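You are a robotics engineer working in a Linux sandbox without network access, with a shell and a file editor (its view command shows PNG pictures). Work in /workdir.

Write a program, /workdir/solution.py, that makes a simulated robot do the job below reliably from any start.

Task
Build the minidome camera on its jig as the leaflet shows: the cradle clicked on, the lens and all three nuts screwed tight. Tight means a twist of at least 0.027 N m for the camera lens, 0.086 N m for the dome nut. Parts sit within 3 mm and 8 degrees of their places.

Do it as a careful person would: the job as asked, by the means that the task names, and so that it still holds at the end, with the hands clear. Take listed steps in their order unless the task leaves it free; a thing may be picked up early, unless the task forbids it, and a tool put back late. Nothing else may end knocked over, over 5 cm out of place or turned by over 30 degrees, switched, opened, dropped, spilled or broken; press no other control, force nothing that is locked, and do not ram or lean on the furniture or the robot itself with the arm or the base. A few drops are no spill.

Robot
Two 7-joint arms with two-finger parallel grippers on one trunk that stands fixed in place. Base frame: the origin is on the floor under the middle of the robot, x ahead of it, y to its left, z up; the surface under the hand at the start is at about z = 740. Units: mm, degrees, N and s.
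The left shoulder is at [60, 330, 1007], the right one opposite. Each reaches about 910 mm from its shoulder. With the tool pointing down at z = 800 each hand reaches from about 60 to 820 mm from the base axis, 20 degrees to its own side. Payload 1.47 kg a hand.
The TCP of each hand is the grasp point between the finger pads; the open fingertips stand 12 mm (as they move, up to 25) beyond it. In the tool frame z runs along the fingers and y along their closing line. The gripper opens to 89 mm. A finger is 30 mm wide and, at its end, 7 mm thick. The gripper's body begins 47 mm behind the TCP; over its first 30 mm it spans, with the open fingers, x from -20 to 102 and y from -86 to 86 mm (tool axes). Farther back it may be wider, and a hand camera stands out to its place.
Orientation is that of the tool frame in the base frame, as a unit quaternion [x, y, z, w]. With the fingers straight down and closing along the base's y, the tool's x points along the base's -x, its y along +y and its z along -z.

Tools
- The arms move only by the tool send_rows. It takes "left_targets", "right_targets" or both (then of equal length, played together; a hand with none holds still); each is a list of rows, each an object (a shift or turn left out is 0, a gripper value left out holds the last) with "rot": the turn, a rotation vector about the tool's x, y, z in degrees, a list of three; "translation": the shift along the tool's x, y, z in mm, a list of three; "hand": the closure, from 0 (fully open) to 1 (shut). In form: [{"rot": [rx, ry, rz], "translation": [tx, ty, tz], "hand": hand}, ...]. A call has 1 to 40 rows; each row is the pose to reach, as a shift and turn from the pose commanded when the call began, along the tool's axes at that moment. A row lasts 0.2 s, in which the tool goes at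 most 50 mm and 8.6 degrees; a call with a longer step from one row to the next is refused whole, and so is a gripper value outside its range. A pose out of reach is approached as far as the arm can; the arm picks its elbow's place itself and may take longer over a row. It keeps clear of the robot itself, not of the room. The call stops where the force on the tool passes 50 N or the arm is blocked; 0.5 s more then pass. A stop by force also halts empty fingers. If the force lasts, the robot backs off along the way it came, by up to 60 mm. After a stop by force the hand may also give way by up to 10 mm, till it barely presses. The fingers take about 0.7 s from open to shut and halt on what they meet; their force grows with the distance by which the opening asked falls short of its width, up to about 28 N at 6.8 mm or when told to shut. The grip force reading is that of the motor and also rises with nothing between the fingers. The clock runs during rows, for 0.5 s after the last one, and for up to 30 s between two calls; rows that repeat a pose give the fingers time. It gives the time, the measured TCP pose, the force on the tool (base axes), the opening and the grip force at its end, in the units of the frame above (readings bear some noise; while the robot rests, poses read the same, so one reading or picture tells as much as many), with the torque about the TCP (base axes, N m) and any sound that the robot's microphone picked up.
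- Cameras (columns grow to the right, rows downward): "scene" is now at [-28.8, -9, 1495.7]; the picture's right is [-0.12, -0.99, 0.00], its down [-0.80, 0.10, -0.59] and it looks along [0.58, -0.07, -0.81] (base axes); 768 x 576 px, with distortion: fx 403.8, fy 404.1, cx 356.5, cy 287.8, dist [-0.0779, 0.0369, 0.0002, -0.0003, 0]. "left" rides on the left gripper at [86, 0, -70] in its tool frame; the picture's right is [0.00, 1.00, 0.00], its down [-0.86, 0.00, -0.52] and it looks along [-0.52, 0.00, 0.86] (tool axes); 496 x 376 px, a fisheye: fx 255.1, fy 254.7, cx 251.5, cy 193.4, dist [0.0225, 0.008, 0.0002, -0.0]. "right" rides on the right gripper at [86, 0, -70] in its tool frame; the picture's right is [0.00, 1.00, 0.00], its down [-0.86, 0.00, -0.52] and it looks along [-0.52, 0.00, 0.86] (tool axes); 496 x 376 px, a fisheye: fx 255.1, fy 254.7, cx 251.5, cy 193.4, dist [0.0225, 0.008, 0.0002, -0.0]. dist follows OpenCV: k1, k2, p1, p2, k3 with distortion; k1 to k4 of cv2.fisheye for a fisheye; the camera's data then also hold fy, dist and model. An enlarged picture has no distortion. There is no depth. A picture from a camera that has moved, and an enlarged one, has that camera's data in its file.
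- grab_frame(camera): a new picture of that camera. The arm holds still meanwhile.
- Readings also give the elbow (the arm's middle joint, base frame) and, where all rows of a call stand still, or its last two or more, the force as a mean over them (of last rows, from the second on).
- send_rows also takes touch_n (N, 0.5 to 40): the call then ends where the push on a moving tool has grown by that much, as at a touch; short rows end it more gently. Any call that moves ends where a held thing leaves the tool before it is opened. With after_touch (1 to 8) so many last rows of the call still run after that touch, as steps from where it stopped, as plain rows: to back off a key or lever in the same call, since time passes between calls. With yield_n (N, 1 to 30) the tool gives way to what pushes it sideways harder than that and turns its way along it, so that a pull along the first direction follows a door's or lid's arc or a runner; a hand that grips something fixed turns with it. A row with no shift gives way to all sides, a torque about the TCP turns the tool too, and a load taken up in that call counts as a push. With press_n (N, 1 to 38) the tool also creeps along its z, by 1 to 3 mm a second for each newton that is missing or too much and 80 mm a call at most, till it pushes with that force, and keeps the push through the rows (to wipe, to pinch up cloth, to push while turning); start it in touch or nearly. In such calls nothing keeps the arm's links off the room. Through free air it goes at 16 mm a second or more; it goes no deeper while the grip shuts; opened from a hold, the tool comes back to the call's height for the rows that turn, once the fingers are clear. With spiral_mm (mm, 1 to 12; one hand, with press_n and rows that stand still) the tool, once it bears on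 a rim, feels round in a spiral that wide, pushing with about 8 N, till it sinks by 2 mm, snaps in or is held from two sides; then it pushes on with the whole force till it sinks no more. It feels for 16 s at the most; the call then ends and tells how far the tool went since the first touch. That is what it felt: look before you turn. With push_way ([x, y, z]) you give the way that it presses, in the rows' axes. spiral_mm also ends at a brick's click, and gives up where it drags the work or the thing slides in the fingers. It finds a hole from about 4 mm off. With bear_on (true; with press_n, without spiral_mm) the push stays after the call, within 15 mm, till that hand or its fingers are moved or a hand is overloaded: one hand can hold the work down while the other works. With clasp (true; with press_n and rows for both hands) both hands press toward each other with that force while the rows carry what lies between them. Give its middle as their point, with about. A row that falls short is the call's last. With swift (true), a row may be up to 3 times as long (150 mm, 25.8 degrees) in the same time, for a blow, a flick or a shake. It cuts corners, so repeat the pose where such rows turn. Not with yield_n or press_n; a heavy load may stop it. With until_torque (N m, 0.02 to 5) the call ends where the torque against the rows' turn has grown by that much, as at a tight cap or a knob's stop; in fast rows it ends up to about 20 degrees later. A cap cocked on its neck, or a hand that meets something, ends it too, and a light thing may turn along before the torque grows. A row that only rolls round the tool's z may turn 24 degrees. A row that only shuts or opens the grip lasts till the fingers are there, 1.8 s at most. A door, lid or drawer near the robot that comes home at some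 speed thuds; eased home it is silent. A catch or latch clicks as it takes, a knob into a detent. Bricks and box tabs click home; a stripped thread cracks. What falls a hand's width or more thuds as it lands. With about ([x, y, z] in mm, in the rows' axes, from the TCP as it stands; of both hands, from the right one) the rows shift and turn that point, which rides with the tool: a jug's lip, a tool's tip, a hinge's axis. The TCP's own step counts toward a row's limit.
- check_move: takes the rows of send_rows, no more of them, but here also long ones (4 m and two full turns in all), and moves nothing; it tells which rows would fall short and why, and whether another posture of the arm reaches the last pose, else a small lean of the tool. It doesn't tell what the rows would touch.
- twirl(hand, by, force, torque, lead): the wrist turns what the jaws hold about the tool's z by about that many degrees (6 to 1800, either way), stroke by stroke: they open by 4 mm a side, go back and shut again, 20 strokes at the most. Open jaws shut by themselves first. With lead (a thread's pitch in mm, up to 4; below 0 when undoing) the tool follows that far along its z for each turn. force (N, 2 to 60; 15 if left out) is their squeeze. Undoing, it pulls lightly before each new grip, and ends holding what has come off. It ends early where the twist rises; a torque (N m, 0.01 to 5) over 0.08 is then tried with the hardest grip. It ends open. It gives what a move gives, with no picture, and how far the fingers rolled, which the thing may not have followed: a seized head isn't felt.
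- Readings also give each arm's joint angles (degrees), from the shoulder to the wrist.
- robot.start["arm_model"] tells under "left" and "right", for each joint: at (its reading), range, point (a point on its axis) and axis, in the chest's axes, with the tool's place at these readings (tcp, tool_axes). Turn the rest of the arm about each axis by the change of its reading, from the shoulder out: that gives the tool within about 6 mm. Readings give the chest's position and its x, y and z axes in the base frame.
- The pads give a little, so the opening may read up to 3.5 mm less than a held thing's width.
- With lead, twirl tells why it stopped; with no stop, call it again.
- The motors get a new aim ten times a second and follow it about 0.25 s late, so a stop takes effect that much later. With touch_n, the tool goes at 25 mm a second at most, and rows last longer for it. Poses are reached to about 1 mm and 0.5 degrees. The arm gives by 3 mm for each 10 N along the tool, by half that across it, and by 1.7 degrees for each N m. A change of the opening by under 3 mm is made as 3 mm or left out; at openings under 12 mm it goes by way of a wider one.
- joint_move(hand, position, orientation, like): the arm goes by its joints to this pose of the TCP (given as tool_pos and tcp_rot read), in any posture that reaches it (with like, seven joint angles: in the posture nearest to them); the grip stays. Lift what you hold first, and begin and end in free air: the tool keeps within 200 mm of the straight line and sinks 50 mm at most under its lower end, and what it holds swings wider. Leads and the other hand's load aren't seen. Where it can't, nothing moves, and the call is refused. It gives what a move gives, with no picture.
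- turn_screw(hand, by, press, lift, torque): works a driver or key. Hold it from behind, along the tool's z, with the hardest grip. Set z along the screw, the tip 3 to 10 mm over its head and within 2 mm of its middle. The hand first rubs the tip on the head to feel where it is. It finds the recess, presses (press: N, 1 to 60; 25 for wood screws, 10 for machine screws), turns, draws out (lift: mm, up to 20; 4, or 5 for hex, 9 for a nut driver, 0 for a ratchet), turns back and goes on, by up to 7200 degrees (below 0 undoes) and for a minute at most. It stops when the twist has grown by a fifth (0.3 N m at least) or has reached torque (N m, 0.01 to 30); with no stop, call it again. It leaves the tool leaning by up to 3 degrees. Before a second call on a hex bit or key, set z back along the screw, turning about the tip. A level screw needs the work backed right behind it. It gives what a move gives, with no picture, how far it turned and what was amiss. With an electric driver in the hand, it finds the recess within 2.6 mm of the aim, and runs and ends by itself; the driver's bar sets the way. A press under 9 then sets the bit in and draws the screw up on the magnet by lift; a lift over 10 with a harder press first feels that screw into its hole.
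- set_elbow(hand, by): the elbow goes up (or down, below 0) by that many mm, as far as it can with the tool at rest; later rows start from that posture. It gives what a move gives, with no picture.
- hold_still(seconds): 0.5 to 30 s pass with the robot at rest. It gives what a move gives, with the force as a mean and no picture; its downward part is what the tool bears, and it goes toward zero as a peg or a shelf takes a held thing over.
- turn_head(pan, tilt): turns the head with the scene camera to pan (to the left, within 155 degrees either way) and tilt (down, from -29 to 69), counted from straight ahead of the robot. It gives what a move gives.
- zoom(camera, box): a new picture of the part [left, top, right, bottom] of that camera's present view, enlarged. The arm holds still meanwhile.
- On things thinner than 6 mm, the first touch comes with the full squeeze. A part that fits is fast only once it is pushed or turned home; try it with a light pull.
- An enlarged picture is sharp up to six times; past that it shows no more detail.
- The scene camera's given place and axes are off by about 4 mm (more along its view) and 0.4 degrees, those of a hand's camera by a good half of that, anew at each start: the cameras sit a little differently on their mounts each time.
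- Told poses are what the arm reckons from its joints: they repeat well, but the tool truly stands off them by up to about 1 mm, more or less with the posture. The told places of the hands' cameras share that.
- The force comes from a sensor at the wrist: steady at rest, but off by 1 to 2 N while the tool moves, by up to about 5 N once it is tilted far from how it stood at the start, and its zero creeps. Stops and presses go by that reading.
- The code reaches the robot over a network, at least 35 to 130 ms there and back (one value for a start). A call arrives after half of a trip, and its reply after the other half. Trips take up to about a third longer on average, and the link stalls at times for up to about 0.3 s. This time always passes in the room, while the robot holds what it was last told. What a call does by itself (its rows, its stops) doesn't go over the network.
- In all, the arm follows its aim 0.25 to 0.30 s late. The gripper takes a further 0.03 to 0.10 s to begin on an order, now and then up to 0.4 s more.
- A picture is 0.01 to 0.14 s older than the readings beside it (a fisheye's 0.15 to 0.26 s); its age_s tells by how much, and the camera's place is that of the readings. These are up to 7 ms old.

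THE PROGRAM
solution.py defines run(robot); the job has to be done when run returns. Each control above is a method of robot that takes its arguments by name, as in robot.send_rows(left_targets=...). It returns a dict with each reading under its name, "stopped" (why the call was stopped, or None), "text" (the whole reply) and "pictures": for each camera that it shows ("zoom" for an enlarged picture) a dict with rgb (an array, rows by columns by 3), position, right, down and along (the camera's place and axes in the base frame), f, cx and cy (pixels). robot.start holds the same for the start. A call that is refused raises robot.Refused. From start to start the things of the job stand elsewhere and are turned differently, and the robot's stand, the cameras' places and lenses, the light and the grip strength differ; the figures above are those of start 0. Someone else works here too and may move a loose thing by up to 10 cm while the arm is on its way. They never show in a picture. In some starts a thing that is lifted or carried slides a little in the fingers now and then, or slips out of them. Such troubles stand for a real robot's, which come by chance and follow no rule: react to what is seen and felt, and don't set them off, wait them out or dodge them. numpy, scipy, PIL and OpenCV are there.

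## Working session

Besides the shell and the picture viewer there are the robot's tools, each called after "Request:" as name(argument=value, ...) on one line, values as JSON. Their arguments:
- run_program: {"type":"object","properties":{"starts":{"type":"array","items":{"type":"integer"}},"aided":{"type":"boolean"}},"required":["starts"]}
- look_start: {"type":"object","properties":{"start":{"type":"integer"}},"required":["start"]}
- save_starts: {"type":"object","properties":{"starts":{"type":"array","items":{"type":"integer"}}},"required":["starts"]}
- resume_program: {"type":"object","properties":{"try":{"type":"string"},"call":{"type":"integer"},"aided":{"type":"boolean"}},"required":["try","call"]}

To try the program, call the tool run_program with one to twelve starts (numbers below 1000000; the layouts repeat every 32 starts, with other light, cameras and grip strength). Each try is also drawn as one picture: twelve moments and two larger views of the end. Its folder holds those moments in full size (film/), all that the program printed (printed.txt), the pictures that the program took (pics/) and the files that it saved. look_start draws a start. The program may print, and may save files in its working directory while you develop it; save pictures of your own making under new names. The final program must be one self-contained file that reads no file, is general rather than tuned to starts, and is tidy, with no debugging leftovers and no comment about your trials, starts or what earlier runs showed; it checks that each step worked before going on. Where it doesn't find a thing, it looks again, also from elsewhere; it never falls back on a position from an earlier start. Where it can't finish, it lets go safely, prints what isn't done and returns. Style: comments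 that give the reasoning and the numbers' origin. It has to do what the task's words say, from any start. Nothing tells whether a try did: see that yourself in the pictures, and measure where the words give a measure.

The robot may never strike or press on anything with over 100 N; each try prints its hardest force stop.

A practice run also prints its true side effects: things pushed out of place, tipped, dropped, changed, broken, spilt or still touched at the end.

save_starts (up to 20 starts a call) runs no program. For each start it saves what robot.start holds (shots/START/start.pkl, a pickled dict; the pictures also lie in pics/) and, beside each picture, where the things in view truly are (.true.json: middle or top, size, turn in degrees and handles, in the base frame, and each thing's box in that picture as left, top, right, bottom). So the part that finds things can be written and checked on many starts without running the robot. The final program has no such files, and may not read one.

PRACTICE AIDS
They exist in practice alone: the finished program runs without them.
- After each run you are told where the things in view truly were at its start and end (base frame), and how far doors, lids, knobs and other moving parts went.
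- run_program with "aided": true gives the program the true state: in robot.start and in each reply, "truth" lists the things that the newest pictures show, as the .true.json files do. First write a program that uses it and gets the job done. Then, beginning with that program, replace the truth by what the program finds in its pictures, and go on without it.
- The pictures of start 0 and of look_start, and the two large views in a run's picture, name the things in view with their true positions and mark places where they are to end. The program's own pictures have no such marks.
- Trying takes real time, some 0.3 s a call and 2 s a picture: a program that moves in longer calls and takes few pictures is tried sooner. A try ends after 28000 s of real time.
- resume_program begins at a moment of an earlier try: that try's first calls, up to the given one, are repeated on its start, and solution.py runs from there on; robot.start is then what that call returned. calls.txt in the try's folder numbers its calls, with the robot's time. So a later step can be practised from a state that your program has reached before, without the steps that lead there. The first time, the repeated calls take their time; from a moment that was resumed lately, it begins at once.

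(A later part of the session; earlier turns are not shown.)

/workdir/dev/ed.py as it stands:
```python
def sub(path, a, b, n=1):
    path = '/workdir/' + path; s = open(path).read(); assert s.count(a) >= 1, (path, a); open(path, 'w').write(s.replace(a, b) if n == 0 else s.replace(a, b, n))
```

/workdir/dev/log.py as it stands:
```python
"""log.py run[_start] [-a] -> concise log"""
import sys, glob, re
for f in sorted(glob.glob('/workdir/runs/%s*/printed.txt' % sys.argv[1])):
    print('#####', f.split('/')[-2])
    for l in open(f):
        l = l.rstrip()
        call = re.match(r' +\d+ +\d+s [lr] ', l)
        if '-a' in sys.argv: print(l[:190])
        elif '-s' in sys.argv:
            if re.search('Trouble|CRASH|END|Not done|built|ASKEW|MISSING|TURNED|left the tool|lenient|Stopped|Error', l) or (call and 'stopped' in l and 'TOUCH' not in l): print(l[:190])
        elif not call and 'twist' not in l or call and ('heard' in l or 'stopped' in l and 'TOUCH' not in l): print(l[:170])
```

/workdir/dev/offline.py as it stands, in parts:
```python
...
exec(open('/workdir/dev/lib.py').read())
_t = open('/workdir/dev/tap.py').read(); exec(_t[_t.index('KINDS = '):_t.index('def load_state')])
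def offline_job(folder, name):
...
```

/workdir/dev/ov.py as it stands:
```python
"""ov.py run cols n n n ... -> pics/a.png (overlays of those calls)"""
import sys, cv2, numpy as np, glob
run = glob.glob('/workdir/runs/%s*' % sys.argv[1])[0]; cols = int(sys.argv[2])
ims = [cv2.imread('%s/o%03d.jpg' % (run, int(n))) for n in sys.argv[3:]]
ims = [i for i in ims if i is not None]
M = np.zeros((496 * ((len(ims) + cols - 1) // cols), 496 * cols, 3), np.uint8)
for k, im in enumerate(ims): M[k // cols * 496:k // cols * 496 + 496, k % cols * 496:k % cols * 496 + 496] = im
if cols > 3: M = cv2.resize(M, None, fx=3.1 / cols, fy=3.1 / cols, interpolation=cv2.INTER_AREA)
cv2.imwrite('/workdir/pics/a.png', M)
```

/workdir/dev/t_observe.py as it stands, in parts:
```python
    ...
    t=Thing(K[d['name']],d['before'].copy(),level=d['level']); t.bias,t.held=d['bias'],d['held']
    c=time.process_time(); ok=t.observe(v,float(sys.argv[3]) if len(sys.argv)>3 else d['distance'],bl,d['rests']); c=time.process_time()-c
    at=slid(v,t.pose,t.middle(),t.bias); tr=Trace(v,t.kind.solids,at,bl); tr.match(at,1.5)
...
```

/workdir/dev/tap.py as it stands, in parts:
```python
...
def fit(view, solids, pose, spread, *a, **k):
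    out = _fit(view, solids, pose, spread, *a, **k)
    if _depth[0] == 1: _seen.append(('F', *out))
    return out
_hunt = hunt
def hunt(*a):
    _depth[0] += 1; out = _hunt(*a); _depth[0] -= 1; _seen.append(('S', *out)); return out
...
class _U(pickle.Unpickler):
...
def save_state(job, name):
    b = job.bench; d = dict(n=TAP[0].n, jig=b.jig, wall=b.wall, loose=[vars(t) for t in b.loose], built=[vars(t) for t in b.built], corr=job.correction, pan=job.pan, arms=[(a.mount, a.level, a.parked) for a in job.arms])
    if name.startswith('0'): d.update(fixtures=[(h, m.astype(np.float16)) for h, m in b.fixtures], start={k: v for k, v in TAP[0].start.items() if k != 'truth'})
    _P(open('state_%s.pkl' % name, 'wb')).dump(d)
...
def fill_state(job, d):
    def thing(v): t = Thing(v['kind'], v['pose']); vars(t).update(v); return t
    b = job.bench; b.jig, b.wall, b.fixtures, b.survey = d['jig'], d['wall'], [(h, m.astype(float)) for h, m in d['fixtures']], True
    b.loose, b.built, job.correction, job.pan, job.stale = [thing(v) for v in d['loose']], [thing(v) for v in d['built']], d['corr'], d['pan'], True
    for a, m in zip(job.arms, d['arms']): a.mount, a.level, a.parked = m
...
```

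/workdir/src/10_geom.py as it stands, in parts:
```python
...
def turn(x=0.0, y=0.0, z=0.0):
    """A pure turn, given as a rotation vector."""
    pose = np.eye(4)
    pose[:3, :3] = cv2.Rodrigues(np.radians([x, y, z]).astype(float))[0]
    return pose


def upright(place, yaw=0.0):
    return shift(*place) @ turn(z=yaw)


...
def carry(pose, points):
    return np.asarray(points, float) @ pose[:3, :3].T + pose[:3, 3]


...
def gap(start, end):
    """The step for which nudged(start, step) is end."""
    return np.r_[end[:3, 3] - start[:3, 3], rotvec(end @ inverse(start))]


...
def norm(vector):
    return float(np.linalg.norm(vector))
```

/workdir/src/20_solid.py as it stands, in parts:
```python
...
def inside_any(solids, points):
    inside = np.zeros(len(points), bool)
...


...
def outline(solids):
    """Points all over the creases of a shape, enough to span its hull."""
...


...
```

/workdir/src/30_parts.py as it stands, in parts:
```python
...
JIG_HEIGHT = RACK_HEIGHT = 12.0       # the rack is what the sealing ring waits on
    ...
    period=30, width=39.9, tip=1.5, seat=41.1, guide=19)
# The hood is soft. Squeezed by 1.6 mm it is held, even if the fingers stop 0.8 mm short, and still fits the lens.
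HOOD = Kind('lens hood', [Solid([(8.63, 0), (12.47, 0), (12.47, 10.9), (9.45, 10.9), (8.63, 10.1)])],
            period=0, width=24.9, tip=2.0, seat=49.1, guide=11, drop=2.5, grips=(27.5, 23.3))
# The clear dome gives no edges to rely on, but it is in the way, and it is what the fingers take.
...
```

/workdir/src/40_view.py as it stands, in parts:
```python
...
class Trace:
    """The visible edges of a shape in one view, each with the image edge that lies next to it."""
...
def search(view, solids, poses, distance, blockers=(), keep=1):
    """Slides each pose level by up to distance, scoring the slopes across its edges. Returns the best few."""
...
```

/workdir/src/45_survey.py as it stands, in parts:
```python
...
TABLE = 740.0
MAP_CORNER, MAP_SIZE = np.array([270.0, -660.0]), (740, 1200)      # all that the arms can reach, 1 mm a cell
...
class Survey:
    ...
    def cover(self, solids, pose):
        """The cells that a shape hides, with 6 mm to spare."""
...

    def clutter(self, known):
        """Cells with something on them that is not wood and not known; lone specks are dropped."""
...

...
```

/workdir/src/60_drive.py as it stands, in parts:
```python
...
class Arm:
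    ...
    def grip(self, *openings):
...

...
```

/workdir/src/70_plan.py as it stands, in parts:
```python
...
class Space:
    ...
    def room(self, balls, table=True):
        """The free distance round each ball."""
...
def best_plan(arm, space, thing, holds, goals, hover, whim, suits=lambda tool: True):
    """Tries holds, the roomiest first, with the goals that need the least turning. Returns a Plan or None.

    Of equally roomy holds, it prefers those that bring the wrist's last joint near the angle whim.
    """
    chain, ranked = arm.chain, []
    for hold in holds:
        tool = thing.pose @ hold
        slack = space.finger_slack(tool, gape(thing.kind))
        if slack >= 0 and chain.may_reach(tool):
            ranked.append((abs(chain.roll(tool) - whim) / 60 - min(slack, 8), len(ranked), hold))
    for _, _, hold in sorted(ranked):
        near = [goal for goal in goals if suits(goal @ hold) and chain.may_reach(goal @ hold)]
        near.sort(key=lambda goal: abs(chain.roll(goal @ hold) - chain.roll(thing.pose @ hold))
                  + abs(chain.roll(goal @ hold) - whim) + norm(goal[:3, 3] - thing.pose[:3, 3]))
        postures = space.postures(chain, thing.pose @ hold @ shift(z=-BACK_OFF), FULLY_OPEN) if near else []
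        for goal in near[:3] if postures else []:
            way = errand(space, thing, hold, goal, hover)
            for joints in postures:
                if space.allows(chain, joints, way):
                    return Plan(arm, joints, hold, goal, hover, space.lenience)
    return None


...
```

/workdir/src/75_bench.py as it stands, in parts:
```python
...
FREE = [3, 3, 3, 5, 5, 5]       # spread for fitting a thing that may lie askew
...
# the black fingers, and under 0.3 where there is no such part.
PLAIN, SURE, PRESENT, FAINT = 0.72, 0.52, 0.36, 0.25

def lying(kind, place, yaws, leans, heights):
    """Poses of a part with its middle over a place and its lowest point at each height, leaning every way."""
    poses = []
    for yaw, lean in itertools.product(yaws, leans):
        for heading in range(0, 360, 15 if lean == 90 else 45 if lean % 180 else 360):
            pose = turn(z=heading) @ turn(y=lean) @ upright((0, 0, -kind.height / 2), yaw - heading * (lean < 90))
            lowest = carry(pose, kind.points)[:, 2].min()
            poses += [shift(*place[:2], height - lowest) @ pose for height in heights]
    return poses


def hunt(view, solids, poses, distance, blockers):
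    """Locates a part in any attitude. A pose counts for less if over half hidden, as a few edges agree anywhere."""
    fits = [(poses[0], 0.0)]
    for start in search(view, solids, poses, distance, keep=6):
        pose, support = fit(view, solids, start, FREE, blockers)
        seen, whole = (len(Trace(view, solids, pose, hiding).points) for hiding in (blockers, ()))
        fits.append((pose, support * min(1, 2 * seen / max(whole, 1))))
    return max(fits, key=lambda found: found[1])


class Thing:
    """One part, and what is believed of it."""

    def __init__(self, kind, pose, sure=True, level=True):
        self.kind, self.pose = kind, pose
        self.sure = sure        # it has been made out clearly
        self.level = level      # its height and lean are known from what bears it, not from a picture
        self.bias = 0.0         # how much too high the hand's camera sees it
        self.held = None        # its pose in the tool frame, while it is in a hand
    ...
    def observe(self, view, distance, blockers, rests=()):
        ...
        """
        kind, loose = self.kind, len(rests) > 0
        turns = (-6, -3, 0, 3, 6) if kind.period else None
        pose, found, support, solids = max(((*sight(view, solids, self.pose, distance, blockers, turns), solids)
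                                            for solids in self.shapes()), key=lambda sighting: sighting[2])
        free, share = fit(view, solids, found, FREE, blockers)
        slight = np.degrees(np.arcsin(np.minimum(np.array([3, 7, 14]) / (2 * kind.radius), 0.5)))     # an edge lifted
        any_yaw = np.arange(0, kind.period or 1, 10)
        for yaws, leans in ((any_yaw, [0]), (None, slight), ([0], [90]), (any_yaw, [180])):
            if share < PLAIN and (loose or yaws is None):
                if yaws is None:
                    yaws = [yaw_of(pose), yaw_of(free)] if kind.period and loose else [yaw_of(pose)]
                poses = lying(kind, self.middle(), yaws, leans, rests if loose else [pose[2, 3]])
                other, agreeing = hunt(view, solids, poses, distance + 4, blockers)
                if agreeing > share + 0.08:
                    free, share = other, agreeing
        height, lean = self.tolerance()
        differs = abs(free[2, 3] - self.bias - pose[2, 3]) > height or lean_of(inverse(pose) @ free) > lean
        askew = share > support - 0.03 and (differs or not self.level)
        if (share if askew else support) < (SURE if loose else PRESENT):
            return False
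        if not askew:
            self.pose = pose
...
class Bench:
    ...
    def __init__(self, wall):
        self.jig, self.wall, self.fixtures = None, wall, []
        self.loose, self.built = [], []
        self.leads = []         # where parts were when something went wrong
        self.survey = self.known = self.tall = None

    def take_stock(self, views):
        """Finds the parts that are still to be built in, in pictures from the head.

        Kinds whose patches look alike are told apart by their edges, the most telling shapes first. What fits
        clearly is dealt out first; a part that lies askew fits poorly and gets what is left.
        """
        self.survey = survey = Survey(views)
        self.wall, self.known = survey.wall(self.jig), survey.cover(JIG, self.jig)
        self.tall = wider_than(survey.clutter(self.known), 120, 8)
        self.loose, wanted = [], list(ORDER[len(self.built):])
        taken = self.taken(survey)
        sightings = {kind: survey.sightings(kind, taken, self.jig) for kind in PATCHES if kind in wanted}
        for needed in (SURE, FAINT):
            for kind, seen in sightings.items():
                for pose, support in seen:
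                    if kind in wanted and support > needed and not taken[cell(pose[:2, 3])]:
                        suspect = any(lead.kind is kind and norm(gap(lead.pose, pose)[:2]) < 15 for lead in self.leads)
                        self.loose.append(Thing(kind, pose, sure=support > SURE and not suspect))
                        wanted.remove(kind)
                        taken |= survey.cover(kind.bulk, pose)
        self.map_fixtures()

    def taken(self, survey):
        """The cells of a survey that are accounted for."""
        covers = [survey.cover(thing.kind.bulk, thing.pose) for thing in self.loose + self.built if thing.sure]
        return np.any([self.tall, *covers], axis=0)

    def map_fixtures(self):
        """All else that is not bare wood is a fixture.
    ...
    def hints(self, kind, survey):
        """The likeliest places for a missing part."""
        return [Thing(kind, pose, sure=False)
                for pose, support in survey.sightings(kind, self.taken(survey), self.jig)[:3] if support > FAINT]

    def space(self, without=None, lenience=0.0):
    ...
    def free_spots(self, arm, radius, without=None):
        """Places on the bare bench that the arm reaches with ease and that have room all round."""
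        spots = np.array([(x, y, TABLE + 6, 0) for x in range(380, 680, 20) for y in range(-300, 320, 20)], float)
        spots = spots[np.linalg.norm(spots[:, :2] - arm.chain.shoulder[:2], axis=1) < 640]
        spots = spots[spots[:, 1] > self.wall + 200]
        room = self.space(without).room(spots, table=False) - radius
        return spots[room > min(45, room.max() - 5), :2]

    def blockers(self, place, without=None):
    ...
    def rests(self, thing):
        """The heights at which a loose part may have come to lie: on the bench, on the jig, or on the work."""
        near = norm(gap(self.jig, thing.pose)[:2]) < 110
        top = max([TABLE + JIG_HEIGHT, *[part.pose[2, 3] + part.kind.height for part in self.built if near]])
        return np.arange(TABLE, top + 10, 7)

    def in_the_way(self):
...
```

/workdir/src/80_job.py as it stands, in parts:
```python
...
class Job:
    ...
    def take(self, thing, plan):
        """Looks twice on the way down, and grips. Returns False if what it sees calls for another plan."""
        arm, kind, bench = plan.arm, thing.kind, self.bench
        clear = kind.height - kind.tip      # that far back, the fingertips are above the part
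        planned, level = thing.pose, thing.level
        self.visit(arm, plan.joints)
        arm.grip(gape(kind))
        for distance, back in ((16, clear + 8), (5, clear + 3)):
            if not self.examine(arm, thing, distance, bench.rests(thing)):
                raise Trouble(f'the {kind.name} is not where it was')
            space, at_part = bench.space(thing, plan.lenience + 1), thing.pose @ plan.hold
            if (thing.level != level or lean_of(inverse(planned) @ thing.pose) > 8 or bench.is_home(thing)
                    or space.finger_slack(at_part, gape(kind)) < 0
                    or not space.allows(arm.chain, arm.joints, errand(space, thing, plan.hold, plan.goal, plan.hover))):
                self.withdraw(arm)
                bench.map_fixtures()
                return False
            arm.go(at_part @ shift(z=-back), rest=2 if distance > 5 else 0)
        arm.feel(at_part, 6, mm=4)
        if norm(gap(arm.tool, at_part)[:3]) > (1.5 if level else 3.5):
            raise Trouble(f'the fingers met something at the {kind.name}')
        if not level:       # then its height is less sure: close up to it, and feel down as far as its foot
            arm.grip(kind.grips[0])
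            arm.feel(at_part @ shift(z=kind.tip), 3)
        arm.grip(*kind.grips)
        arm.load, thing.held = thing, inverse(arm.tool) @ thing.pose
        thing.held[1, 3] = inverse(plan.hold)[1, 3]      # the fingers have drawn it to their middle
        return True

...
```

```bash
cd /workdir; python3 dev/log.py 037_start1 -a | grep -n "hood held\|hood set\|Trouble" | head -12 | cut -c1-200; n=$(python3 dev/log.py 037_start1 -a | grep -n "hood held" | head -1 | cut -d: -f1); python3 dev/log.py 037_start1 -a | sed -n "$((n-22)),$((n+45))p" | cut -c1-210
```

```text
730:Trouble: the lens hood does not get to its place
808:Trouble: the lens hood does not get to its place
1041:Trouble: the lens hood does not get to its place
1125:      see 1169 hood held ok ASKEW 2.4 [642.62 -38.32 822.08] moved [-4.18  1.17 -4.22 -0.  ] | L 0.29 z+0.3 L 0.29 z+0.1 L 0.31 z-0.4 L 0.33 z-0.1 L 0.34 z+0.1 L 0.38 z-0.0 F 0.46 z-3.3 l2.3
1132:      see 1174 hood set ok ASKEW 33.0 [647.58 -39.93 808.45] moved [ 0.82 -1.11  7.35  0.  ] | L 0.23 z+0.8 F 0.29 z+1.0 l6.6 S 0.62 z+8.2 l33.0 | 0.7s
1138:Trouble: no way to take the lens hood
1167:Trouble: the lens hood is nowhere to be seen
1196:Trouble: the lens hood is nowhere to be seen
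1204:Trouble: no way to take the lens hood
1212:Trouble: no way to take the lens hood
1220:Trouble: no way to take the lens hood
1228:Trouble: no way to take the lens hood
  1141  1446s r 10 rows {'touch_n': 4.0} -> [534.6, -280.4, 766.8] F[0.0, 0.9, 0.1] Tz-0.070 w21.6/1 stopped in row 9 (right hand): TOUCH
  1142  1447s r 5 rows {'touch_n': 4.0} -> [534.6, -280.4, 766.8] F[-0.1, 0.9, 0.4] Tz-0.080 w21.6/2 stopped in row 3 (right hand): TOUCH
      lowered to 1.8
  1143  1448s r 1 rows hand 0.56  -> [534.5, -280.4, 766.7] F[-0.3, 1.1, -0.2] Tz-0.090 w38.4/0
  1144  1449s r 4 rows  -> [533.8, -280.3, 790.0] F[-0.1, 0.8, -0.3] Tz-0.060 w38.4/0
  1145  1451s r 2 rows  -> [535.3, -279.4, 864.8] F[-0.4, 1.0, 0.1] Tz-0.080 w38.4/0
  1146  1455s r joint_move  dq 2 -> [350.4, -304.9, 1180.8] F[-0.3, -0.2, -0.1] Tz0.030 w38.4/0
  1147  1456s r turn_head {'pan': -8.0, 'tilt': 50} -> [351.0, -304.9, 1180.0] F[-0.4, -0.2, 0.0] Tz0.030 w38.4/0
   stock cover(663,-209) nut(506,-362) nut(579,-406) nut(470,-240) hood?(546,-282)  wall -484
  1157  1462s r joint_move  dq 1 -> [535.7, -283.6, 882.4] F[-0.5, -0.4, 0.2] Tz0.030 w38.4/0
  1158  1463s r 1 rows hand 0.00  -> [535.6, -283.5, 882.4] F[-0.5, -0.4, 0.2] Tz0.030 w88.8/0
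      see 1159 hood loose ok [ 545.25 -281.24  740.  ] moved [  9.11   2.61 -12.45  -0.04] | L 0.31 z-2.7 F 0.34 z-3.4 l1.7 S 0.89 z-12.0 l89.5 | 0.3s
   plan right tilt 0 0.1s yaw 135 -> 165 goal [646.88 -39.61 801.1 ] [  6.  11.   0. 121.   0.  48.  51.]
  1160  1466s r joint_move  dq 2 -> [545.5, -280.9, 867.0] F[-0.3, -0.5, 0.4] Tz0.030 w88.8/0
  1161  1467s r 1 rows hand 0.56  -> [545.3, -281.1, 867.7] F[-0.6, -0.1, 0.0] Tz0.040 w38.8/0
      see 1162 hood loose ok [ 545.12 -280.21  740.  ] moved [-0.13  1.03  0.    0.  ] | L 0.88 z+1.0 F 0.90 z+1.0 l0.2 | 0.1s
  1163  1469s r 4 rows  -> [544.8, -280.3, 784.1] F[-0.3, -0.3, 0.2] Tz0.040 w38.8/0
      see 1164 hood loose ok [ 545.26 -280.06  740.  ] moved [0.13 0.15 0.   0.  ] | L 0.80 z+0.9 F 0.80 z+0.9 l0.2 | 0.1s
  1165  1470s r 1 rows  -> [544.8, -279.9, 778.8] F[-0.6, -0.3, 0.2] Tz0.040 w38.8/0
  1166  1471s r 4 rows {'touch_n': 6} -> [545.1, -280.1, 767.0] F[-0.5, -0.3, -0.1] Tz0.040 w38.8/0
  1167  1472s r 2 rows hand 0.74  -> [545.1, -280.0, 767.3] F[-0.4, -0.2, 0.0] Tz0.050 w21.6/2
  1168  1476s r 13 rows  -> [646.7, -39.4, 853.6] F[-0.5, -0.3, -0.1] Tz0.030 w21.6/2
      see 1169 hood held ok ASKEW 2.4 [642.62 -38.32 822.08] moved [-4.18  1.17 -4.22 -0.  ] | L 0.29 z+0.3 L 0.29 z+0.1 L 0.31 z-0.4 L 0.33 z-0.1 L 0.34 z+0.1 L 0.38 z-0.0 F 0.46 z-3.3 l2.3
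      sight 1169 lens [646.76 -38.82 794.6 ] moved [-0.12  0.8   0.  ] rise 0.55 sup 0.64
  1170  1477s r 2 rows  -> [648.8, -39.3, 846.4] F[-0.3, 0.0, 0.2] Tz0.050 w21.6/2
  1171  1480s r 9 rows {'touch_n': 4.0} -> [649.3, -39.3, 835.2] F[-0.4, 0.2, 1.2] Tz0.050 w23.2/4
      lowered to 2.4
  1172  1481s r 1 rows hand 0.56  -> [649.2, -39.3, 834.8] F[-0.4, 0.1, 0.4] Tz0.040 w38.8/0
  1173  1482s r 4 rows  -> [649.0, -39.4, 859.5] F[-0.4, -0.1, 0.1] Tz0.040 w38.8/0
      see 1174 hood set ok ASKEW 33.0 [647.58 -39.93 808.45] moved [ 0.82 -1.11  7.35  0.  ] | L 0.23 z+0.8 F 0.29 z+1.0 l6.6 S 0.62 z+8.2 l33.0 | 0.7s
  1175  1484s r 1 rows  -> [648.8, -39.6, 865.2] F[-0.5, -0.3, -0.1] Tz0.040 w38.8/0
   plan right tilt 32 0.1s yaw 179 -> -180 goal [500. -40. 740.] [24. 42.  0. 62.  3. 75. 24.]
  1176  1486s r joint_move  dq 1 -> [663.6, -48.2, 934.3] F[-0.4, 0.1, 0.1] Tz0.040 w38.8/0
  1177  1486s r 1 rows hand 0.56  -> [663.8, -48.4, 934.2] F[-0.5, -0.1, 0.0] Tz0.040 w38.8/0
      see 1178 hood loose ok ASKEW 87.8 [647.18 -50.01 764.42] moved [ -0.39 -10.08 -44.03 -46.7 ] | L 0.71 z+0.4 F 0.70 z+0.4 l2.9 S 0.44 z-0.7 l31.2 S 0.73 z+0.0 l2.2 S 0.84 z-42.3 l85.8 |
Trouble: no way to take the lens hood
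  1179  1491s r 1 rows hand 0.50  -> [663.8, -48.4, 934.2] F[-0.6, -0.2, 0.0] Tz0.040 w44.8/0
  1180  1494s r joint_move  dq 1 -> [349.8, -304.9, 1180.1] F[-0.2, -0.3, -0.2] Tz0.040 w44.8/0
  1181  1495s r turn_head {'pan': -8.0, 'tilt': 50} -> [350.0, -304.9, 1180.1] F[-0.4, -0.2, 0.0] Tz0.040 w44.8/0
   stock cover(663,-209) nut(579,-406) nut(506,-362) nut(470,-240) MISSING wall -484
  1191  1500s r joint_move  dq 1 -> [647.0, -49.8, 893.9] F[-0.5, -0.5, -0.4] Tz0.030 w44.4/0
  1192  1502s r 1 rows hand 0.00  -> [647.4, -49.7, 894.2] F[-0.5, 0.0, -0.1] Tz0.040 w88.8/0
      see 1193 hood loose MISSING ASKEW 87.8 [647.18 -50.01 764.42] moved [0. 0. 0. 0.] | L 0.00 z+0.0 F 0.00 z+0.0 l0.0 S 0.26 z+1.5 l82.3 S 0.26 z+3.0 l124.7 S 0.39 z-8.5 l69.6 S 0.28 z+15
  1194  1507s r joint_move  dq 0 -> [535.6, -284.2, 882.4] F[-0.6, -0.4, -0.1] Tz0.040 w88.8/0
  1195  1508s r 1 rows hand 0.00  -> [535.8, -283.8, 882.7] F[-0.5, -0.2, 0.1] Tz0.040 w88.8/0
      see 1196 hood loose MISSING ASKEW 90.0 [ 536.15 -283.85  752.45] moved [0. 0. 0. 0.] | L 0.19 z+1.1 F 0.22 z+3.5 l1.0 S 0.21 z+7.7 l93.5 S 0.21 z-12.5 l77.1 S 0.44 z+6.4 l124.0 S 0.21 
  1197  1510s r joint_move  dq 0 -> [537.5, -282.9, 882.8] F[-0.4, -0.2, -0.1] Tz0.050 w88.8/0
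  1198  1511s r 1 rows hand 0.00  -> [537.5, -283.0, 882.7] F[-0.3, -0.1, 0.0] Tz0.050 w88.8/0
      see 1199 hood loose MISSING ASKEW 89.7 [ 538.03 -282.66  752.47] moved [0. 0. 0. 0.] | L 0.21 z+1.2 F 0.19 z+2.2 l1.4 S 0.21 z-1.4 l92.4 S 0.17 z-6.1 l79.9 S 0.45 z+4.4 l134.5 S 0.22 z
  1200  1514s r joint_move  dq 2 -> [449.7, -299.8, 960.2] F[-0.6, 0.1, 0.0] Tz0.050 w88.8/0
  1201  1515s r 1 rows hand 0.00  -> [449.6, -299.7, 960.3] F[-0.5, -0.2, 0.1] Tz0.040 w88.8/0
  1203  1518s r joint_move  dq 1 -> [349.8, -305.2, 1180.2] F[-0.5, -0.7, -0.4] Tz0.040 w88.8/0
  1204  1519s l joint_move  dq 2 -> [450.0, 0.2, 959.5] F[0.8, -1.7, 0.3] Tz0.010 w29.6/0
  1205  1521s l 1 rows hand 0.00  -> [449.7, -0.2, 959.9] F[0.4, -1.0, 0.4] Tz-0.020 w88.8/0
  1207  1523s l joint_move  dq 0 -> [449.9, 301.5, 959.6] F[0.4, -1.3, 0.7] Tz-0.010 w88.8/0
  1208  1524s l 1 rows hand 0.00  -> [449.8, 300.0, 960.5] F[0.5, -1.5, 0.4] Tz-0.020 w88.8/0
  1210  1526s l joint_move  dq 1 -> [349.9, 330.1, 1180.3] F[1.1, -1.0, 0.1] Tz-0.010 w88.8/0
  1211  1529s r joint_move  dq 1 -> [674.6, -303.5, 946.4] F[-0.4, 0.4, 0.0] Tz0.020 w88.8/0
  1212  1529s r 1 rows hand 0.00  -> [674.6, -303.6, 946.6] F[-0.3, 0.5, 0.0] Tz0.020 w88.8/0
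  1214  1532s r joint_move  dq 1 -> [349.8, -304.8, 1180.2] F[-0.2, -0.3, -0.2] Tz0.040 w88.8/0
  1215  1535s l joint_move  dq 0 -> [681.3, 32.4, 945.7] F[0.6, -1.0, 0.5] Tz0.030 w88.8/0
  1216  1535s l 1 rows hand 0.00  -> [681.4, 32.4, 946.2] F[0.3, -1.1, 0.5] Tz0.040 w88.8/0
  1218  1538s l joint_move  dq 1 -> [673.8, 304.3, 947.0] F[0.3, -0.9, 0.5] Tz0.040 w88.8/0
  1219  1538s l 1 rows hand 0.00  -> [675.1, 303.4, 946.8] F[0.5, -1.0, 0.5] Tz0.050 w88.8/0
Trouble: the lens hood is nowhere to be seen
  1221  1540s l 1 rows hand 0.00  -> [675.1, 303.4, 946.9] F[0.4, -1.2, 0.6] Tz0.050 w88.8/0
  1222  1542s l joint_move  dq 1 -> [350.3, 330.4, 1180.1] F[0.9, -1.4, 0.2] Tz-0.020 w88.8/0
  1223  1543s r turn_head {'pan': -8.0, 'tilt': 50} -> [349.6, -305.1, 1180.5] F[-0.7, -0.1, 0.1] Tz0.040 w88.8/0
```

```bash
cd /workdir; grep -h "hand 0.69\|hand 0.74" runs/037_start[12]/printed.txt | cut -c1-130 | awk '{print $4,$5,$6,$7,$(NF)}' | sort | uniq -c; grep -h "rows hand" runs/0[23]*/printed.txt | awk '{print $7, $NF}' | sed 's/\/.*//' | sort | uniq -c | awk '$1>=3{printf "%s:%s(%d) ", $2,$3,$1}'; python3 dev/ov.py 037_start1 3 1169 1174 1178
```

```text
     10 1 rows hand 0.69 w27.2/0
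     10 1 rows hand 0.69 w27.6/0
      3 2 rows hand 0.74 w21.6/2
      1 2 rows hand 0.74 w23.2/1
      2 2 rows hand 0.74 w23.6/0
      5 2 rows hand 0.74 w23.6/1
      1 2 rows hand 0.74 w23.6/2
      1 2 rows hand 0.74 w23.7/1
      2 2 rows hand 0.74 w24.0/0
      8 2 rows hand 0.74 w24.0/1
0.00:w88.3(13) 0.00:w88.4(26) 0.00:w88.7(15) 0.00:w88.8(136) 0.00:w89.0(21) 0.18:w73.1(3) 0.39:w54.0(6) 0.50:w44.8(4) 0.51:w43.3(3) 0.51:w43.5(5) 0.51:w43.6(7) 0.51:w43.9(3) 0.51:w44.0(9) 0.51:w44.1(3) 0.51:w44.2(4) 0.56:w38.4(25) 0.56:w38.7(10) 0.56:w38.8(33) 0.56:w38.9(4) 0.56:w39.1(3) 0.56:w39.2(13) 0.57:w38.0(11) 0.57:w38.1(8) 0.64:w31.6(3) 0.65:w30.8(10) 0.65:w31.1(3) 0.66:w29.6(3) 0.66:w30.0(7) 0.68:w27.5(6) 0.68:w27.9(6) 0.68:w28.0(5) 0.68:w28.1(25) 0.68:w28.2(4) 0.69:w27.2(10) 0.69:w27.6(10) 0.73:w23.2(4) 0.73:w23.5(73) 0.73:w24.1(88) 0.73:w24.3(3) 0.73:w24.4(7) 0.73:w24.5(3) 0.73:w25.0(5) 0.74:w21.6(3) 0.74:w22.7(3) 0.74:w23.6(8) 0.74:w24.0(10) 0.75:w21.6(31) 0.75:w21.8(18) 0.76:w20.8(3) 0.76:w21.6(6) 0.77:w19.5(5) 0.77:w19.6(7) 0.77:w20.3(3) 0.82:w16.0(4) 0.93:w5.9(12) 1.00:w0.0(58) 1.00:w14.0(18) 1.00:w14.1(5) 1.00:w15.5(29) 1.00:w15.6(61) 1.00:w15.7(60) 1.00:w15.9(29) 1.00:w16.0(187) 1.00:w16.5(59) 1.00:w16.8(64) 1.00:w17.1(4) 1.00:w23.9(4) 1.00:w24.0(6) 1.00:w29.5(8) 1.00:w29.6(5) 1.00:w38.4(3) 1.00:w58.8(3) 1.00:w8.0(3) 1.00:w83.8(4) 1.00:w84.0(6) 
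```

View /workdir/pics/a.png

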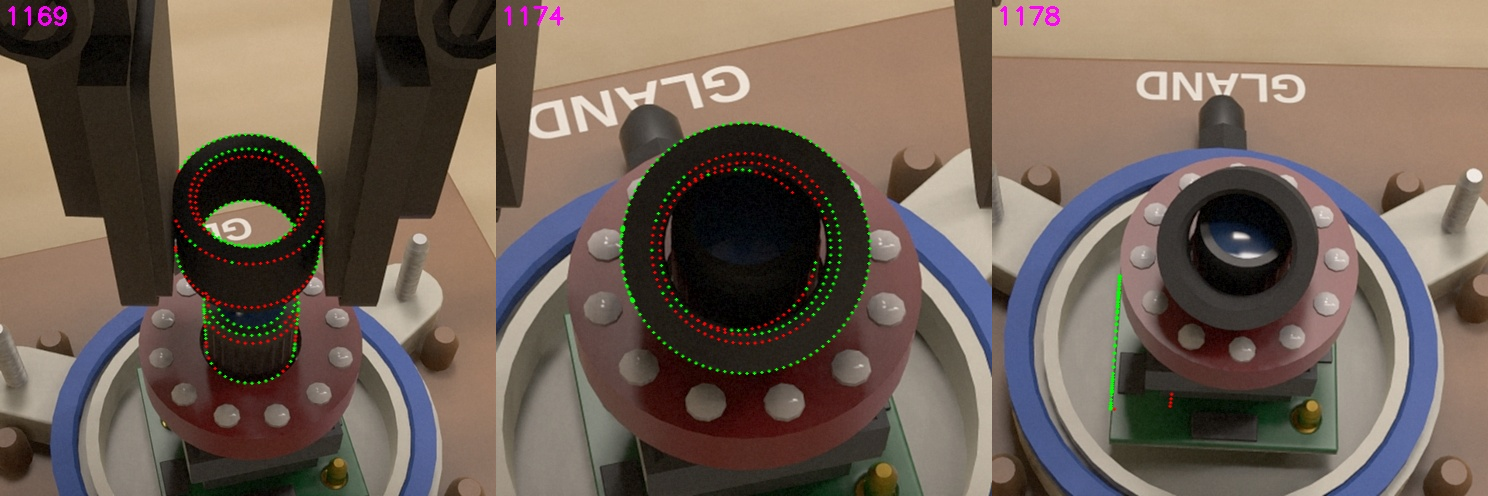

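```bash
cd /workdir; python3 dev/log.py 037_start2 | grep -v "sight\|calibrate" | sed -n '/== mount block/,$p' | cut -c1-230 | head -14; ls runs/037_start2/map*; grep TOPPLED runs/037_start[12]/printed.txt; python3 dev/log.py 037_start2 | grep -v "sight\|calibrate" | sed -n '/== mount cradle/,/== mount block/p' | cut -c1-230 | head -24
```

```text
== mount block after call 420 t 674 real 776
Trouble: no way to take the sensor block
   stock cover(745,-275) ir(484,-210) nut(500,-131) nut(767,-48) nut(562,-282) block?(976,-404) lens(478,141) hood?(980,-495)  wall -488
      see 435 block loose MISSING ASKEW 0.0 [ 977.87 -404.89  740.  ] moved [0. 0. 0. 0.] | L 0.19 z+0.0 F 0.21 z+1.8 l1.5 S 0.32 z+23.8 l5.2 S 0.36 z+15.3 l17.9 S 0.51 z
      see 438 block loose ok ASKEW 90.4 [ 961.17 -407.46  775.5 ] moved [-15.23  -3.14  35.5   12.72] | L 0.23 z-1.8 F 0.25 z-0.1 l1.0 S 0.31 z+11.6 l5.2 S 0.37 z+3.3 l43
Trouble: no way to take the sensor block
   stock cover(745,-275) ir(484,-210) nut(500,-131) nut(767,-48) nut(562,-281) lens(478,141) block?(861,-492) hood?(981,-495)  wall -487
      see 454 block loose MISSING ASKEW 90.4 [ 961.17 -407.46  775.5 ] moved [0. 0. 0. 0.] | L 0.52 z-8.5 F 0.51 z-9.1 l0.6 S 0.33 z-18.4 l89.8 S 0.29 z-26.4 l93.0 S 0.54
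      see 457 block loose ok ASKEW 88.2 [ 972.66 -408.44  764.08] moved [ -5.2   -3.56  24.08 -12.26] | L 0.21 z-0.0 F 0.21 z-0.1 l0.2 S 0.31 z+10.0 l3.0 S 0.31 z+10.0 l3
Trouble: no way to take the sensor block
   stock cover(745,-275) ir(484,-210) nut(500,-131) nut(767,-48) nut(562,-282) lens(478,141) block?(978,-405) hood?(980,-496)  wall -488
      see 473 block loose MISSING ASKEW 88.2 [ 972.66 -408.44  764.08] moved [0. 0. 0. 0.] | L 0.30 z-6.8 F 0.38 z-9.3 l2.4 S 0.34 z-17.6 l86.1 S 0.34 z-11.5 l82.7 S 0.50
      see 476 block loose MISSING ASKEW 90.4 [ 961.17 -407.46  775.5 ] moved [0. 0. 0. 0.] | L 0.52 z-8.0 F 0.52 z-7.4 l0.8 S 0.39 z-27.5 l94.7 S 0.29 z-25.8 l93.2 S 0.53
      see 479 block loose MISSING ASKEW 0.0 [ 977.87 -404.89  740.  ] moved [0. 0. 0. 0.] | L 0.18 z+0.7 F 0.24 z+9.3 l6.8 S 0.34 z+23.0 l4.0 S 0.33 z+11.1 l16.1 S 0.50 z
runs/037_start2/map016.jpg
runs/037_start2/map119.jpg
runs/037_start2/map178.jpg
runs/037_start2/map202.jpg
runs/037_start2/map232.jpg
runs/037_start2/map266.jpg
runs/037_start2/map288.jpg
runs/037_start2/map303.jpg
runs/037_start2/map321.jpg
runs/037_start2/map358.jpg
runs/037_start2/map389.jpg
runs/037_start2/map432.jpg
runs/037_start2/map451.jpg
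runs/037_start2/map470.jpg
runs/037_start2/map495.jpg
runs/037_start2/map511.jpg
runs/037_start2/map530.jpg
runs/037_start2/map546.jpg
runs/037_start2/map561.jpg
runs/037_start2/map579.jpg
runs/037_start2/map598.jpg
runs/037_start2/map614.jpg
runs/037_start2/map630.jpg
runs/037_start2/map646.jpg
runs/037_start2/map668.jpg
runs/037_start2/map684.jpg
runs/037_start1/printed.txt:TOPPLED sensor cradle [403.31 192.22 756.56]
runs/037_start1/printed.txt:TOPPLED sensor block [523.58 -28.1  756.47]
runs/037_start1/printed.txt:TOPPLED lens hood [ 500.03 -303.87  758.26]
runs/037_start1/printed.txt:TOPPLED dome nut [ 482.79 -247.16  756.87]
runs/037_start2/printed.txt:TOPPLED sensor cradle [ 656.26 -200.    756.56]
runs/037_start2/printed.txt:TOPPLED sensor block [403.58 -31.9  756.47]
runs/037_start2/printed.txt:TOPPLED camera lens [502.17 113.57 757.18]
runs/037_start2/printed.txt:TOPPLED lens hood [500.03   3.87 758.26]
runs/037_start2/printed.txt:TOPPLED dome nut [ 575.46 -280.    756.87]
== mount cradle after call 167 t 281 real 302
   stock cover(745,-275) ir(484,-210) nut(500,-131) nut(767,-48) nut(562,-282) block(980,-406) lens(478,141) cradle?(643,-202) hood?(769,-657)  wall -488
      see 181 cradle loose ok ASKEW 90.4 [ 660.72 -199.78  755.84] moved [18.02  1.85 15.84 16.77] | L 0.31 z-5.2 F 0.31 z-3.2 l2.9 S 0.31 z-4.4 l9.9 S 0.30 z-3.1 l19.1 S
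   plan right tilt 75 0.2s yaw 3 -> 180 goal [ 601.86 -220.    744.42] [ 70.  31. -60. 115.  39.  39. 165.]
      see 184 cradle loose ok ASKEW 78.3 [ 656.37 -199.6   752.53] moved [-4.35  0.18 -3.31 -1.73] | L 0.41 z-2.2 F 0.63 z-3.2 l12.1 S 0.30 z-20.6 l88.9 S 0.32 z-7.7 l70.
   plan right tilt 78 0.1s yaw -179 -> -45 goal [ 613.42 -193.42  752.53] [13. 30. -0. 91.  0. 59. 11.]
      see 187 cradle loose ok ASKEW 81.7 [ 657.26 -199.73  753.69] moved [ 0.9  -0.13  1.16  1.12] | L 0.59 z+0.3 F 0.57 z-1.5 l3.4 S 0.30 z-11.9 l78.1 S 0.38 z-5.6 l96.7
      see 189 cradle loose MISSING ASKEW 81.7 [ 657.26 -199.73  753.69] moved [0. 0. 0. 0.] | L 0.54 z-0.7 F 0.52 z-1.0 l0.6 S 0.23 z-12.2 l81.6 S 0.27 z-12.4 l75.7 S 0.5
Trouble: the sensor cradle is not where it was
   stock cover(745,-275) ir(484,-210) nut(500,-131) nut(767,-48) nut(562,-282) lens(478,141) cradle?(648,-202) block?(396,-45) hood?(980,-495)  wall -488
      see 205 cradle loose ok ASKEW 78.4 [ 656.59 -202.98  748.47] moved [-0.67 -3.25 -5.22 -1.16] | L 0.50 z+3.6 F 0.69 z-5.2 l3.8 S 0.37 z-20.8 l79.9 S 0.29 z-4.2 l73.7
   plan right tilt 78 0.1s yaw -180 -> 45 goal [ 613.42 -206.58  753.94] [12. 30. -0. 92.  0. 58. 12.]
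      see 208 cradle loose ok ASKEW 75.7 [ 655.43 -199.03  752.  ] moved [-1.17  3.95  3.53  0.54] | L 0.47 z+0.3 F 0.61 z+2.4 l3.4 S 0.27 z+0.4 l78.2 S 0.34 z-3.3 l96.6 
      see 210 cradle loose ok ASKEW 74.4 [ 655.25 -199.36  751.68] moved [-0.17 -0.33 -0.33 -1.2 ] | L 0.64 z+0.3 F 0.67 z+0.2 l1.7 S 0.39 z-5.2 l73.1 S 0.37 z-11.5 l73.1
      lowered to -3.0
   stock cover(745,-275) ir(484,-210) nut(500,-131) nut(767,-48) nut(562,-282) lens(478,141) cradle?(938,497) block?(396,-45) hood?(980,-495)  wall -488
      see 235 cradle loose ok ASKEW 92.3 [ 615.71 -201.94  762.06] moved [ -41.55   -2.2     8.37 -136.16] | L 0.19 z-1.8 F 0.17 z-5.6 l1.0 S 0.29 z+0.3 l79.0 S 0.33 z+0.
   plan right tilt 77 0.1s yaw -134 -> 135 goal [ 407.   -267.    744.72] [ 18.  45.  -1.  66.  -7.  83. -26.]
      see 238 cradle loose ok ASKEW 78.5 [ 612.63 -207.32  752.58] moved [-3.09 -5.38 -9.48 -0.03] | L 0.44 z-0.9 F 0.42 z-1.9 l1.6 S 0.38 z-13.6 l93.8 S 0.36 z-16.1 l72.
   plan right tilt 63 0.1s yaw -135 -> 135 goal [ 609.39 -209.39  741.78] [ 18.  44.  -1.  68.  -7.  81. -26.]
      see 241 cradle loose ok ASKEW 79.0 [ 612.63 -207.68  752.73] moved [-0.   -0.36  0.15 -0.22] | L 0.65 z-0.1 F 0.64 z+0.0 l0.6 S 0.38 z-13.3 l76.1 S 0.43 z-12.6 l58.
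      see 243 cradle loose ok ASKEW 74.8 [ 612.2  -208.12  751.66] moved [-0.43 -0.44 -1.08  0.46] | L 0.52 z+0.6 F 0.80 z-0.8 l4.3 | 0.2s
      lowered to 2.9
   stock cover(745,-275) ir(484,-210) nut(500,-131) nut(767,-48) nut(562,-282) cradle(612,-212) block(980,-406) lens(478,141) hood?(981,-496)  wall -488
```

```bash
cd /workdir; python3 - <<'E'
exec(open('/workdir/dev/ed.py').read())
B='src/75_bench.py'
sub(B,"""PLAIN, SURE, PRESENT, FAINT = 0.72, 0.52, 0.36, 0.25""","""# Tried every way up, a shape can reach 0.55 on other things.
PLAIN, CLEAR, SURE, PRESENT, FAINT = 0.72, 0.62, 0.52, 0.36, 0.25""")
sub(B,"""        for heading in range(0, 360, 15 if lean == 90 else 45 if lean % 180 else 360):
            pose = turn(z=heading) @ turn(y=lean) @ upright((0, 0, -kind.height / 2), yaw - heading * (lean < 90))""",
"""        for heading in range(0, 360, 360 if lean in (0, 180) else 45 if lean < 45 else 15):
            pose = turn(z=heading) @ turn(y=lean) @ upright((0, 0, -kind.height / 2), yaw - heading * (lean < 45))""")
s=open(B).read()
a=s.index("def hunt("); b=s.index("class Thing:")
s=s[:a]+'''def hunt(view, solids, poses, distance, blockers):
    """Locates a part in any attitude. A few edges agree anywhere, so a pose that is much hidden counts for less,
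    and so does one that would stick in other things.
    """
    fits, points = [(poses[0], 0.0)], outline(solids)
    for start in search(view, solids, poses, distance, keep=8):
        pose, support = fit(view, solids, start, FREE, blockers)
        seen, whole = (len(Trace(view, solids, pose, hiding).points) for hiding in (blockers, ()))
        sunk = inside_any(blockers, carry(pose, points)).mean()
        fits.append((pose, support * min(1, 1.5 * seen / max(whole, 1)) * min(1, 1.1 - 2 * sunk)))
    return max(fits, key=lambda found: found[1])


'''+s[b:]
open(B,'w').write(s)
sub(B,"([0], [90]), (any_yaw, [180])):","([0], [75, 90]), (any_yaw, [180])):")
sub(B,"if agreeing > share + 0.08:","if agreeing > max(share + 0.08, CLEAR * loose):")
sub(B,"""        self.survey = self.known = self.tall = None
""","""        self.survey = self.known = self.tall = None
        self.settled = None     # map cells where, at the first look, there was something other than wood or a part
""")
sub(B,"""        taken = self.taken(survey)
        sightings =""","""        taken = self.taken(survey, strict=self.settled is not None)
        sightings =""")
sub(B,"""        self.map_fixtures()

    def taken(self, survey):
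        \"\"\"The cells of a survey that are accounted for.\"\"\"
        covers = [survey.cover(thing.kind.bulk, thing.pose) for thing in self.loose + self.built if thing.sure]
        return np.any([self.tall, *covers], axis=0)
""","""        if self.settled is None:
            self.settled = ndimage.distance_transform_edt(~survey.clutter(self.taken(survey) | self.known)) < 5
        self.map_fixtures()

    def taken(self, survey, strict=False):
        \"\"\"The cells of a survey that are accounted for or beyond the wall; if strict, the settled ones too.\"\"\"
        covers = [survey.cover(thing.kind.bulk, thing.pose) for thing in self.loose + self.built if thing.sure]
        beyond = np.indices(MAP_SIZE)[1] + MAP_CORNER[1] < self.wall + 8
        return np.any([self.tall, beyond, *covers, *[self.settled] * strict], axis=0)
""")
sub(B,"""        \"\"\"The likeliest places for a missing part.\"\"\"
        return [Thing(kind, pose, sure=False)
                for pose, support in survey.sightings(kind, self.taken(survey), self.jig)[:3] if support > FAINT]
""","""        \"\"\"The likeliest places for a missing part: new patches of its colour, then old ones of about its shape.\"\"\"
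        new = survey.sightings(kind, self.taken(survey, strict=True), self.jig)
        old = survey.sightings(kind, self.taken(survey) | ~self.settled, self.jig)
        return [Thing(kind, pose, sure=False) for pose, _ in new[:5] + [one for one in old[:2] if one[1] > FAINT]]
""")
sub(B,"""        spots = np.array([(x, y, TABLE + 6, 0) for x in range(380, 680, 20) for y in range(-300, 320, 20)], float)
""","""        spots = np.array([(x, y, TABLE + 6, 0) for x in range(380, 680, 20) for y in range(-300, 320, 20)], float)
""")
sub(B,"""        return spots[room > min(45, room.max() - 5), :2]
""","""        chosen = []
        for k in np.argsort(-room):
            if room[k] > min(45, room.max() - 5) and all(norm(spots[k, :2] - spot) > 55 for spot in chosen):
                chosen.append(spots[k, :2])
        return chosen
""")
sub(B,"""        near = norm(gap(self.jig, thing.pose)[:2]) < 110
        top = max([TABLE + JIG_HEIGHT, *[part.pose[2, 3] + part.kind.height for part in self.built if near]])
        return np.arange(TABLE, top + 10, 7)
""","""        near = norm(gap(self.jig, thing.pose)[:2]) < 110
        top = max([TABLE, *[part.pose[2, 3] + part.kind.height for part in self.built if near]])
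        return np.r_[TABLE, np.arange(TABLE + JIG_HEIGHT, max(top, TABLE + JIG_HEIGHT) + 5, 8)]
""")
sub('src/70_plan.py',"for goal in near[:3] if postures else []:","for goal in near[:9] if postures else []:")
sub('src/30_parts.py',"""# The hood is soft. Squeezed by 1.6 mm it is held, even if the fingers stop 0.8 mm short, and still fits the lens.""",
"""# The hood is soft. Squeezed by 0.3 to 2 mm it is held and still fits over the lens.""")
sub('src/30_parts.py',"grips=(27.5, 23.3))","grips=(28, 23.8))")
sub('src/80_job.py',"""        arm.grip(*kind.grips)
        arm.load,""","""        for _ in range(5):      # on the soft hood the fingers may stop a millimetre or two off what is asked
            arm.grip(*kind.grips)
            if kind is not HOOD or 0.3 < kind.width - arm.opening < 2:
                break
        arm.load,""")
sub('dev/tap.py',"if name.startswith('0'): d.update(","if name.startswith('0'): d.update(settled=b.settled, ")
sub('dev/tap.py',"    b.loose, b.built, job.correction","    b.settled = d.get('settled'); b.loose, b.built, job.correction")
E
python3 dev/t_observe.py '037_start1/v1178*' loose;  python3 dev/t_observe.py '037_start2/v*cradle' loose -a 2>&1 | head -0; python3 dev/t_observe.py '037_start[12]/v[12][083]?_cradle' loose; python3 dev/t_observe.py '037_start2/v4[357]?_block' loose;  python3 dev/t_observe.py '029_start13/v[034][9358][8479]_[bh][ao]*' loose;  python3 dev/t_observe.py '026_start10/v083*' loose
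```

```text
037_start1/v1178_hood      loose ok  ASKEW  2.9 [ 0.09 -0.26 -0.47] sup 0.71 (was 0.95, lean 85.8) 5.1s
037_start1/v183_cradle     loose MISS level [0. 0. 0.] sup 0.11 (was 0.28, lean 88.3) 4.6s
037_start1/v187_cradle     loose MISS level [0. 0. 0.] sup 0.26 (was 0.52, lean 87.1) 4.6s
037_start1/v204_cradle     loose MISS level [0. 0. 0.] sup 0.23 (was 0.45, lean 92.3) 4.7s
037_start1/v207_cradle     loose MISS ASKEW  0.0 [0. 0. 0.] sup 0.08 (was 0.67, lean 8.3) 3.6s
037_start2/v181_cradle     loose ok  ASKEW 76.0 [12.64  2.31 11.96] sup 0.71 (was 0.50, lean 90.4) 3.9s
037_start2/v184_cradle     loose ok  ASKEW 15.6 [-4.1   0.15 -4.17] sup 0.75 (was 0.63, lean 12.1) 3.3s
037_start2/v187_cradle     loose ok  ASKEW  3.4 [ 0.9  -0.13  1.16] sup 0.54 (was 0.54, lean 3.4) 3.5s
037_start2/v189_cradle     loose ok  ASKEW  6.8 [-2.23  0.2  -1.96] sup 0.66 (was 0.53, lean 0.6) 3.5s
037_start2/v205_cradle     loose ok  ASKEW  3.8 [-0.67 -3.25 -5.22] sup 0.69 (was 0.69, lean 3.8) 4.5s
037_start2/v208_cradle     loose ok  ASKEW  3.4 [-1.17  3.95  3.53] sup 0.62 (was 0.62, lean 3.4) 3.5s
037_start2/v235_cradle     loose MISS ASKEW  0.0 [0. 0. 0.] sup 0.16 (was 0.52, lean 136.3) 4.4s
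037_start2/v238_cradle     loose ok  ASKEW 17.5 [ -3.23  -5.61 -10.41] sup 0.77 (was 0.69, lean 13.8) 3.0s
037_start2/v435_block      loose MISS ASKEW  0.0 [0. 0. 0.] sup 0.18 (was 0.51, lean 84.8) 4.4s
037_start2/v438_block      loose MISS level [0. 0. 0.] sup 0.19 (was 0.52, lean 90.4) 4.4s
037_start2/v454_block      loose MISS ASKEW  0.0 [0. 0. 0.] sup 0.17 (was 0.54, lean 26.4) 4.4s
037_start2/v457_block      loose MISS ASKEW  0.0 [0. 0. 0.] sup 0.14 (was 0.22, lean 88.2) 4.3s
037_start2/v473_block      loose MISS ASKEW  0.0 [0. 0. 0.] sup 0.16 (was 0.50, lean 3.7) 4.4s
037_start2/v476_block      loose MISS ASKEW  0.0 [0. 0. 0.] sup 0.15 (was 0.53, lean 26.5) 4.5s
037_start2/v479_block      loose MISS ASKEW  0.0 [0. 0. 0.] sup 0.16 (was 0.50, lean 84.8) 4.4s
029_start13/v059_base      loose ok  ASKEW 14.9 [11.6   1.41  0.89] sup 0.85 (was 0.85, lean 14.9) 5.6s
029_start13/v087_base      loose ok  ASKEW 10.0 [3.15 0.93 8.52] sup 0.91 (was 0.91, lean 10.0) 6.0s
029_start13/v094_base      loose ok  ASKEW  0.0 [ 1.02 -0.1  -0.05] sup 0.82 (was 0.82, lean 0.0) 0.7s
029_start13/v398_hood      loose ok  ASKEW 21.8 [-0.58  0.92  5.95] sup 0.74 (was 0.35, lean 173.6) 5.5s
029_start13/v434_hood      loose ok  ASKEW 21.1 [ 0.73 -0.47  6.02] sup 0.81 (was 0.46, lean 92.0) 0.6s
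026_start10/v083_board     loose ok  ASKEW 12.3 [-9.59  0.19  6.1 ] sup 0.75 (was 0.75, lean 12.3) 4.8s
```

```bash
cd /workdir; sed -i "s/bl,d\['rests'\]); c=/bl,(740,752) if '-r' in sys.argv and len(d['rests']) else d['rests']); c=/; s/float(sys.argv\[3\]) if len(sys.argv)>3 else/float(sys.argv[3]) if len(sys.argv)>3 and sys.argv[3][0]!='-' else/" dev/t_observe.py; python3 dev/t_observe.py '037_start[12]/v[12][0839]?_cradle' loose -r; python3 dev/ov.py 037_start1 3 187 204 207
```

```text
037_start1/v183_cradle     loose MISS level [0. 0. 0.] sup 0.11 (was 0.28, lean 88.3) 2.9s
037_start1/v187_cradle     loose MISS level [0. 0. 0.] sup 0.26 (was 0.52, lean 87.1) 3.0s
037_start1/v198_cradle     loose MISS level [0. 0. 0.] sup 0.13 (was 0.51, lean 88.1) 2.9s
037_start1/v204_cradle     loose MISS level [0. 0. 0.] sup 0.23 (was 0.45, lean 92.3) 2.8s
037_start1/v207_cradle     loose MISS ASKEW  0.0 [0. 0. 0.] sup 0.08 (was 0.67, lean 8.3) 2.5s
037_start2/v181_cradle     loose ok  ASKEW 75.5 [12.48  2.14 11.84] sup 0.68 (was 0.50, lean 90.4) 2.9s
037_start2/v184_cradle     loose ok  ASKEW 15.6 [-4.1   0.15 -4.17] sup 0.75 (was 0.63, lean 12.1) 2.4s
037_start2/v187_cradle     loose ok  ASKEW  3.4 [ 0.9  -0.13  1.16] sup 0.54 (was 0.54, lean 3.4) 2.6s
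037_start2/v189_cradle     loose ok  ASKEW  6.8 [-2.23  0.2  -1.96] sup 0.66 (was 0.53, lean 0.6) 2.7s
037_start2/v205_cradle     loose ok  ASKEW  3.8 [-0.67 -3.25 -5.22] sup 0.69 (was 0.69, lean 3.8) 3.1s
037_start2/v208_cradle     loose ok  ASKEW  3.4 [-1.17  3.95  3.53] sup 0.62 (was 0.62, lean 3.4) 2.7s
037_start2/v235_cradle     loose MISS ASKEW  0.0 [0. 0. 0.] sup 0.16 (was 0.52, lean 136.3) 3.0s
037_start2/v238_cradle     loose ok  ASKEW 17.5 [ -3.23  -5.61 -10.41] sup 0.77 (was 0.69, lean 13.8) 2.2s
037_start2/v291_cradle     loose MISS ASKEW  0.0 [0. 0. 0.] sup 0.24 (was 0.53, lean 80.0) 3.4s
```

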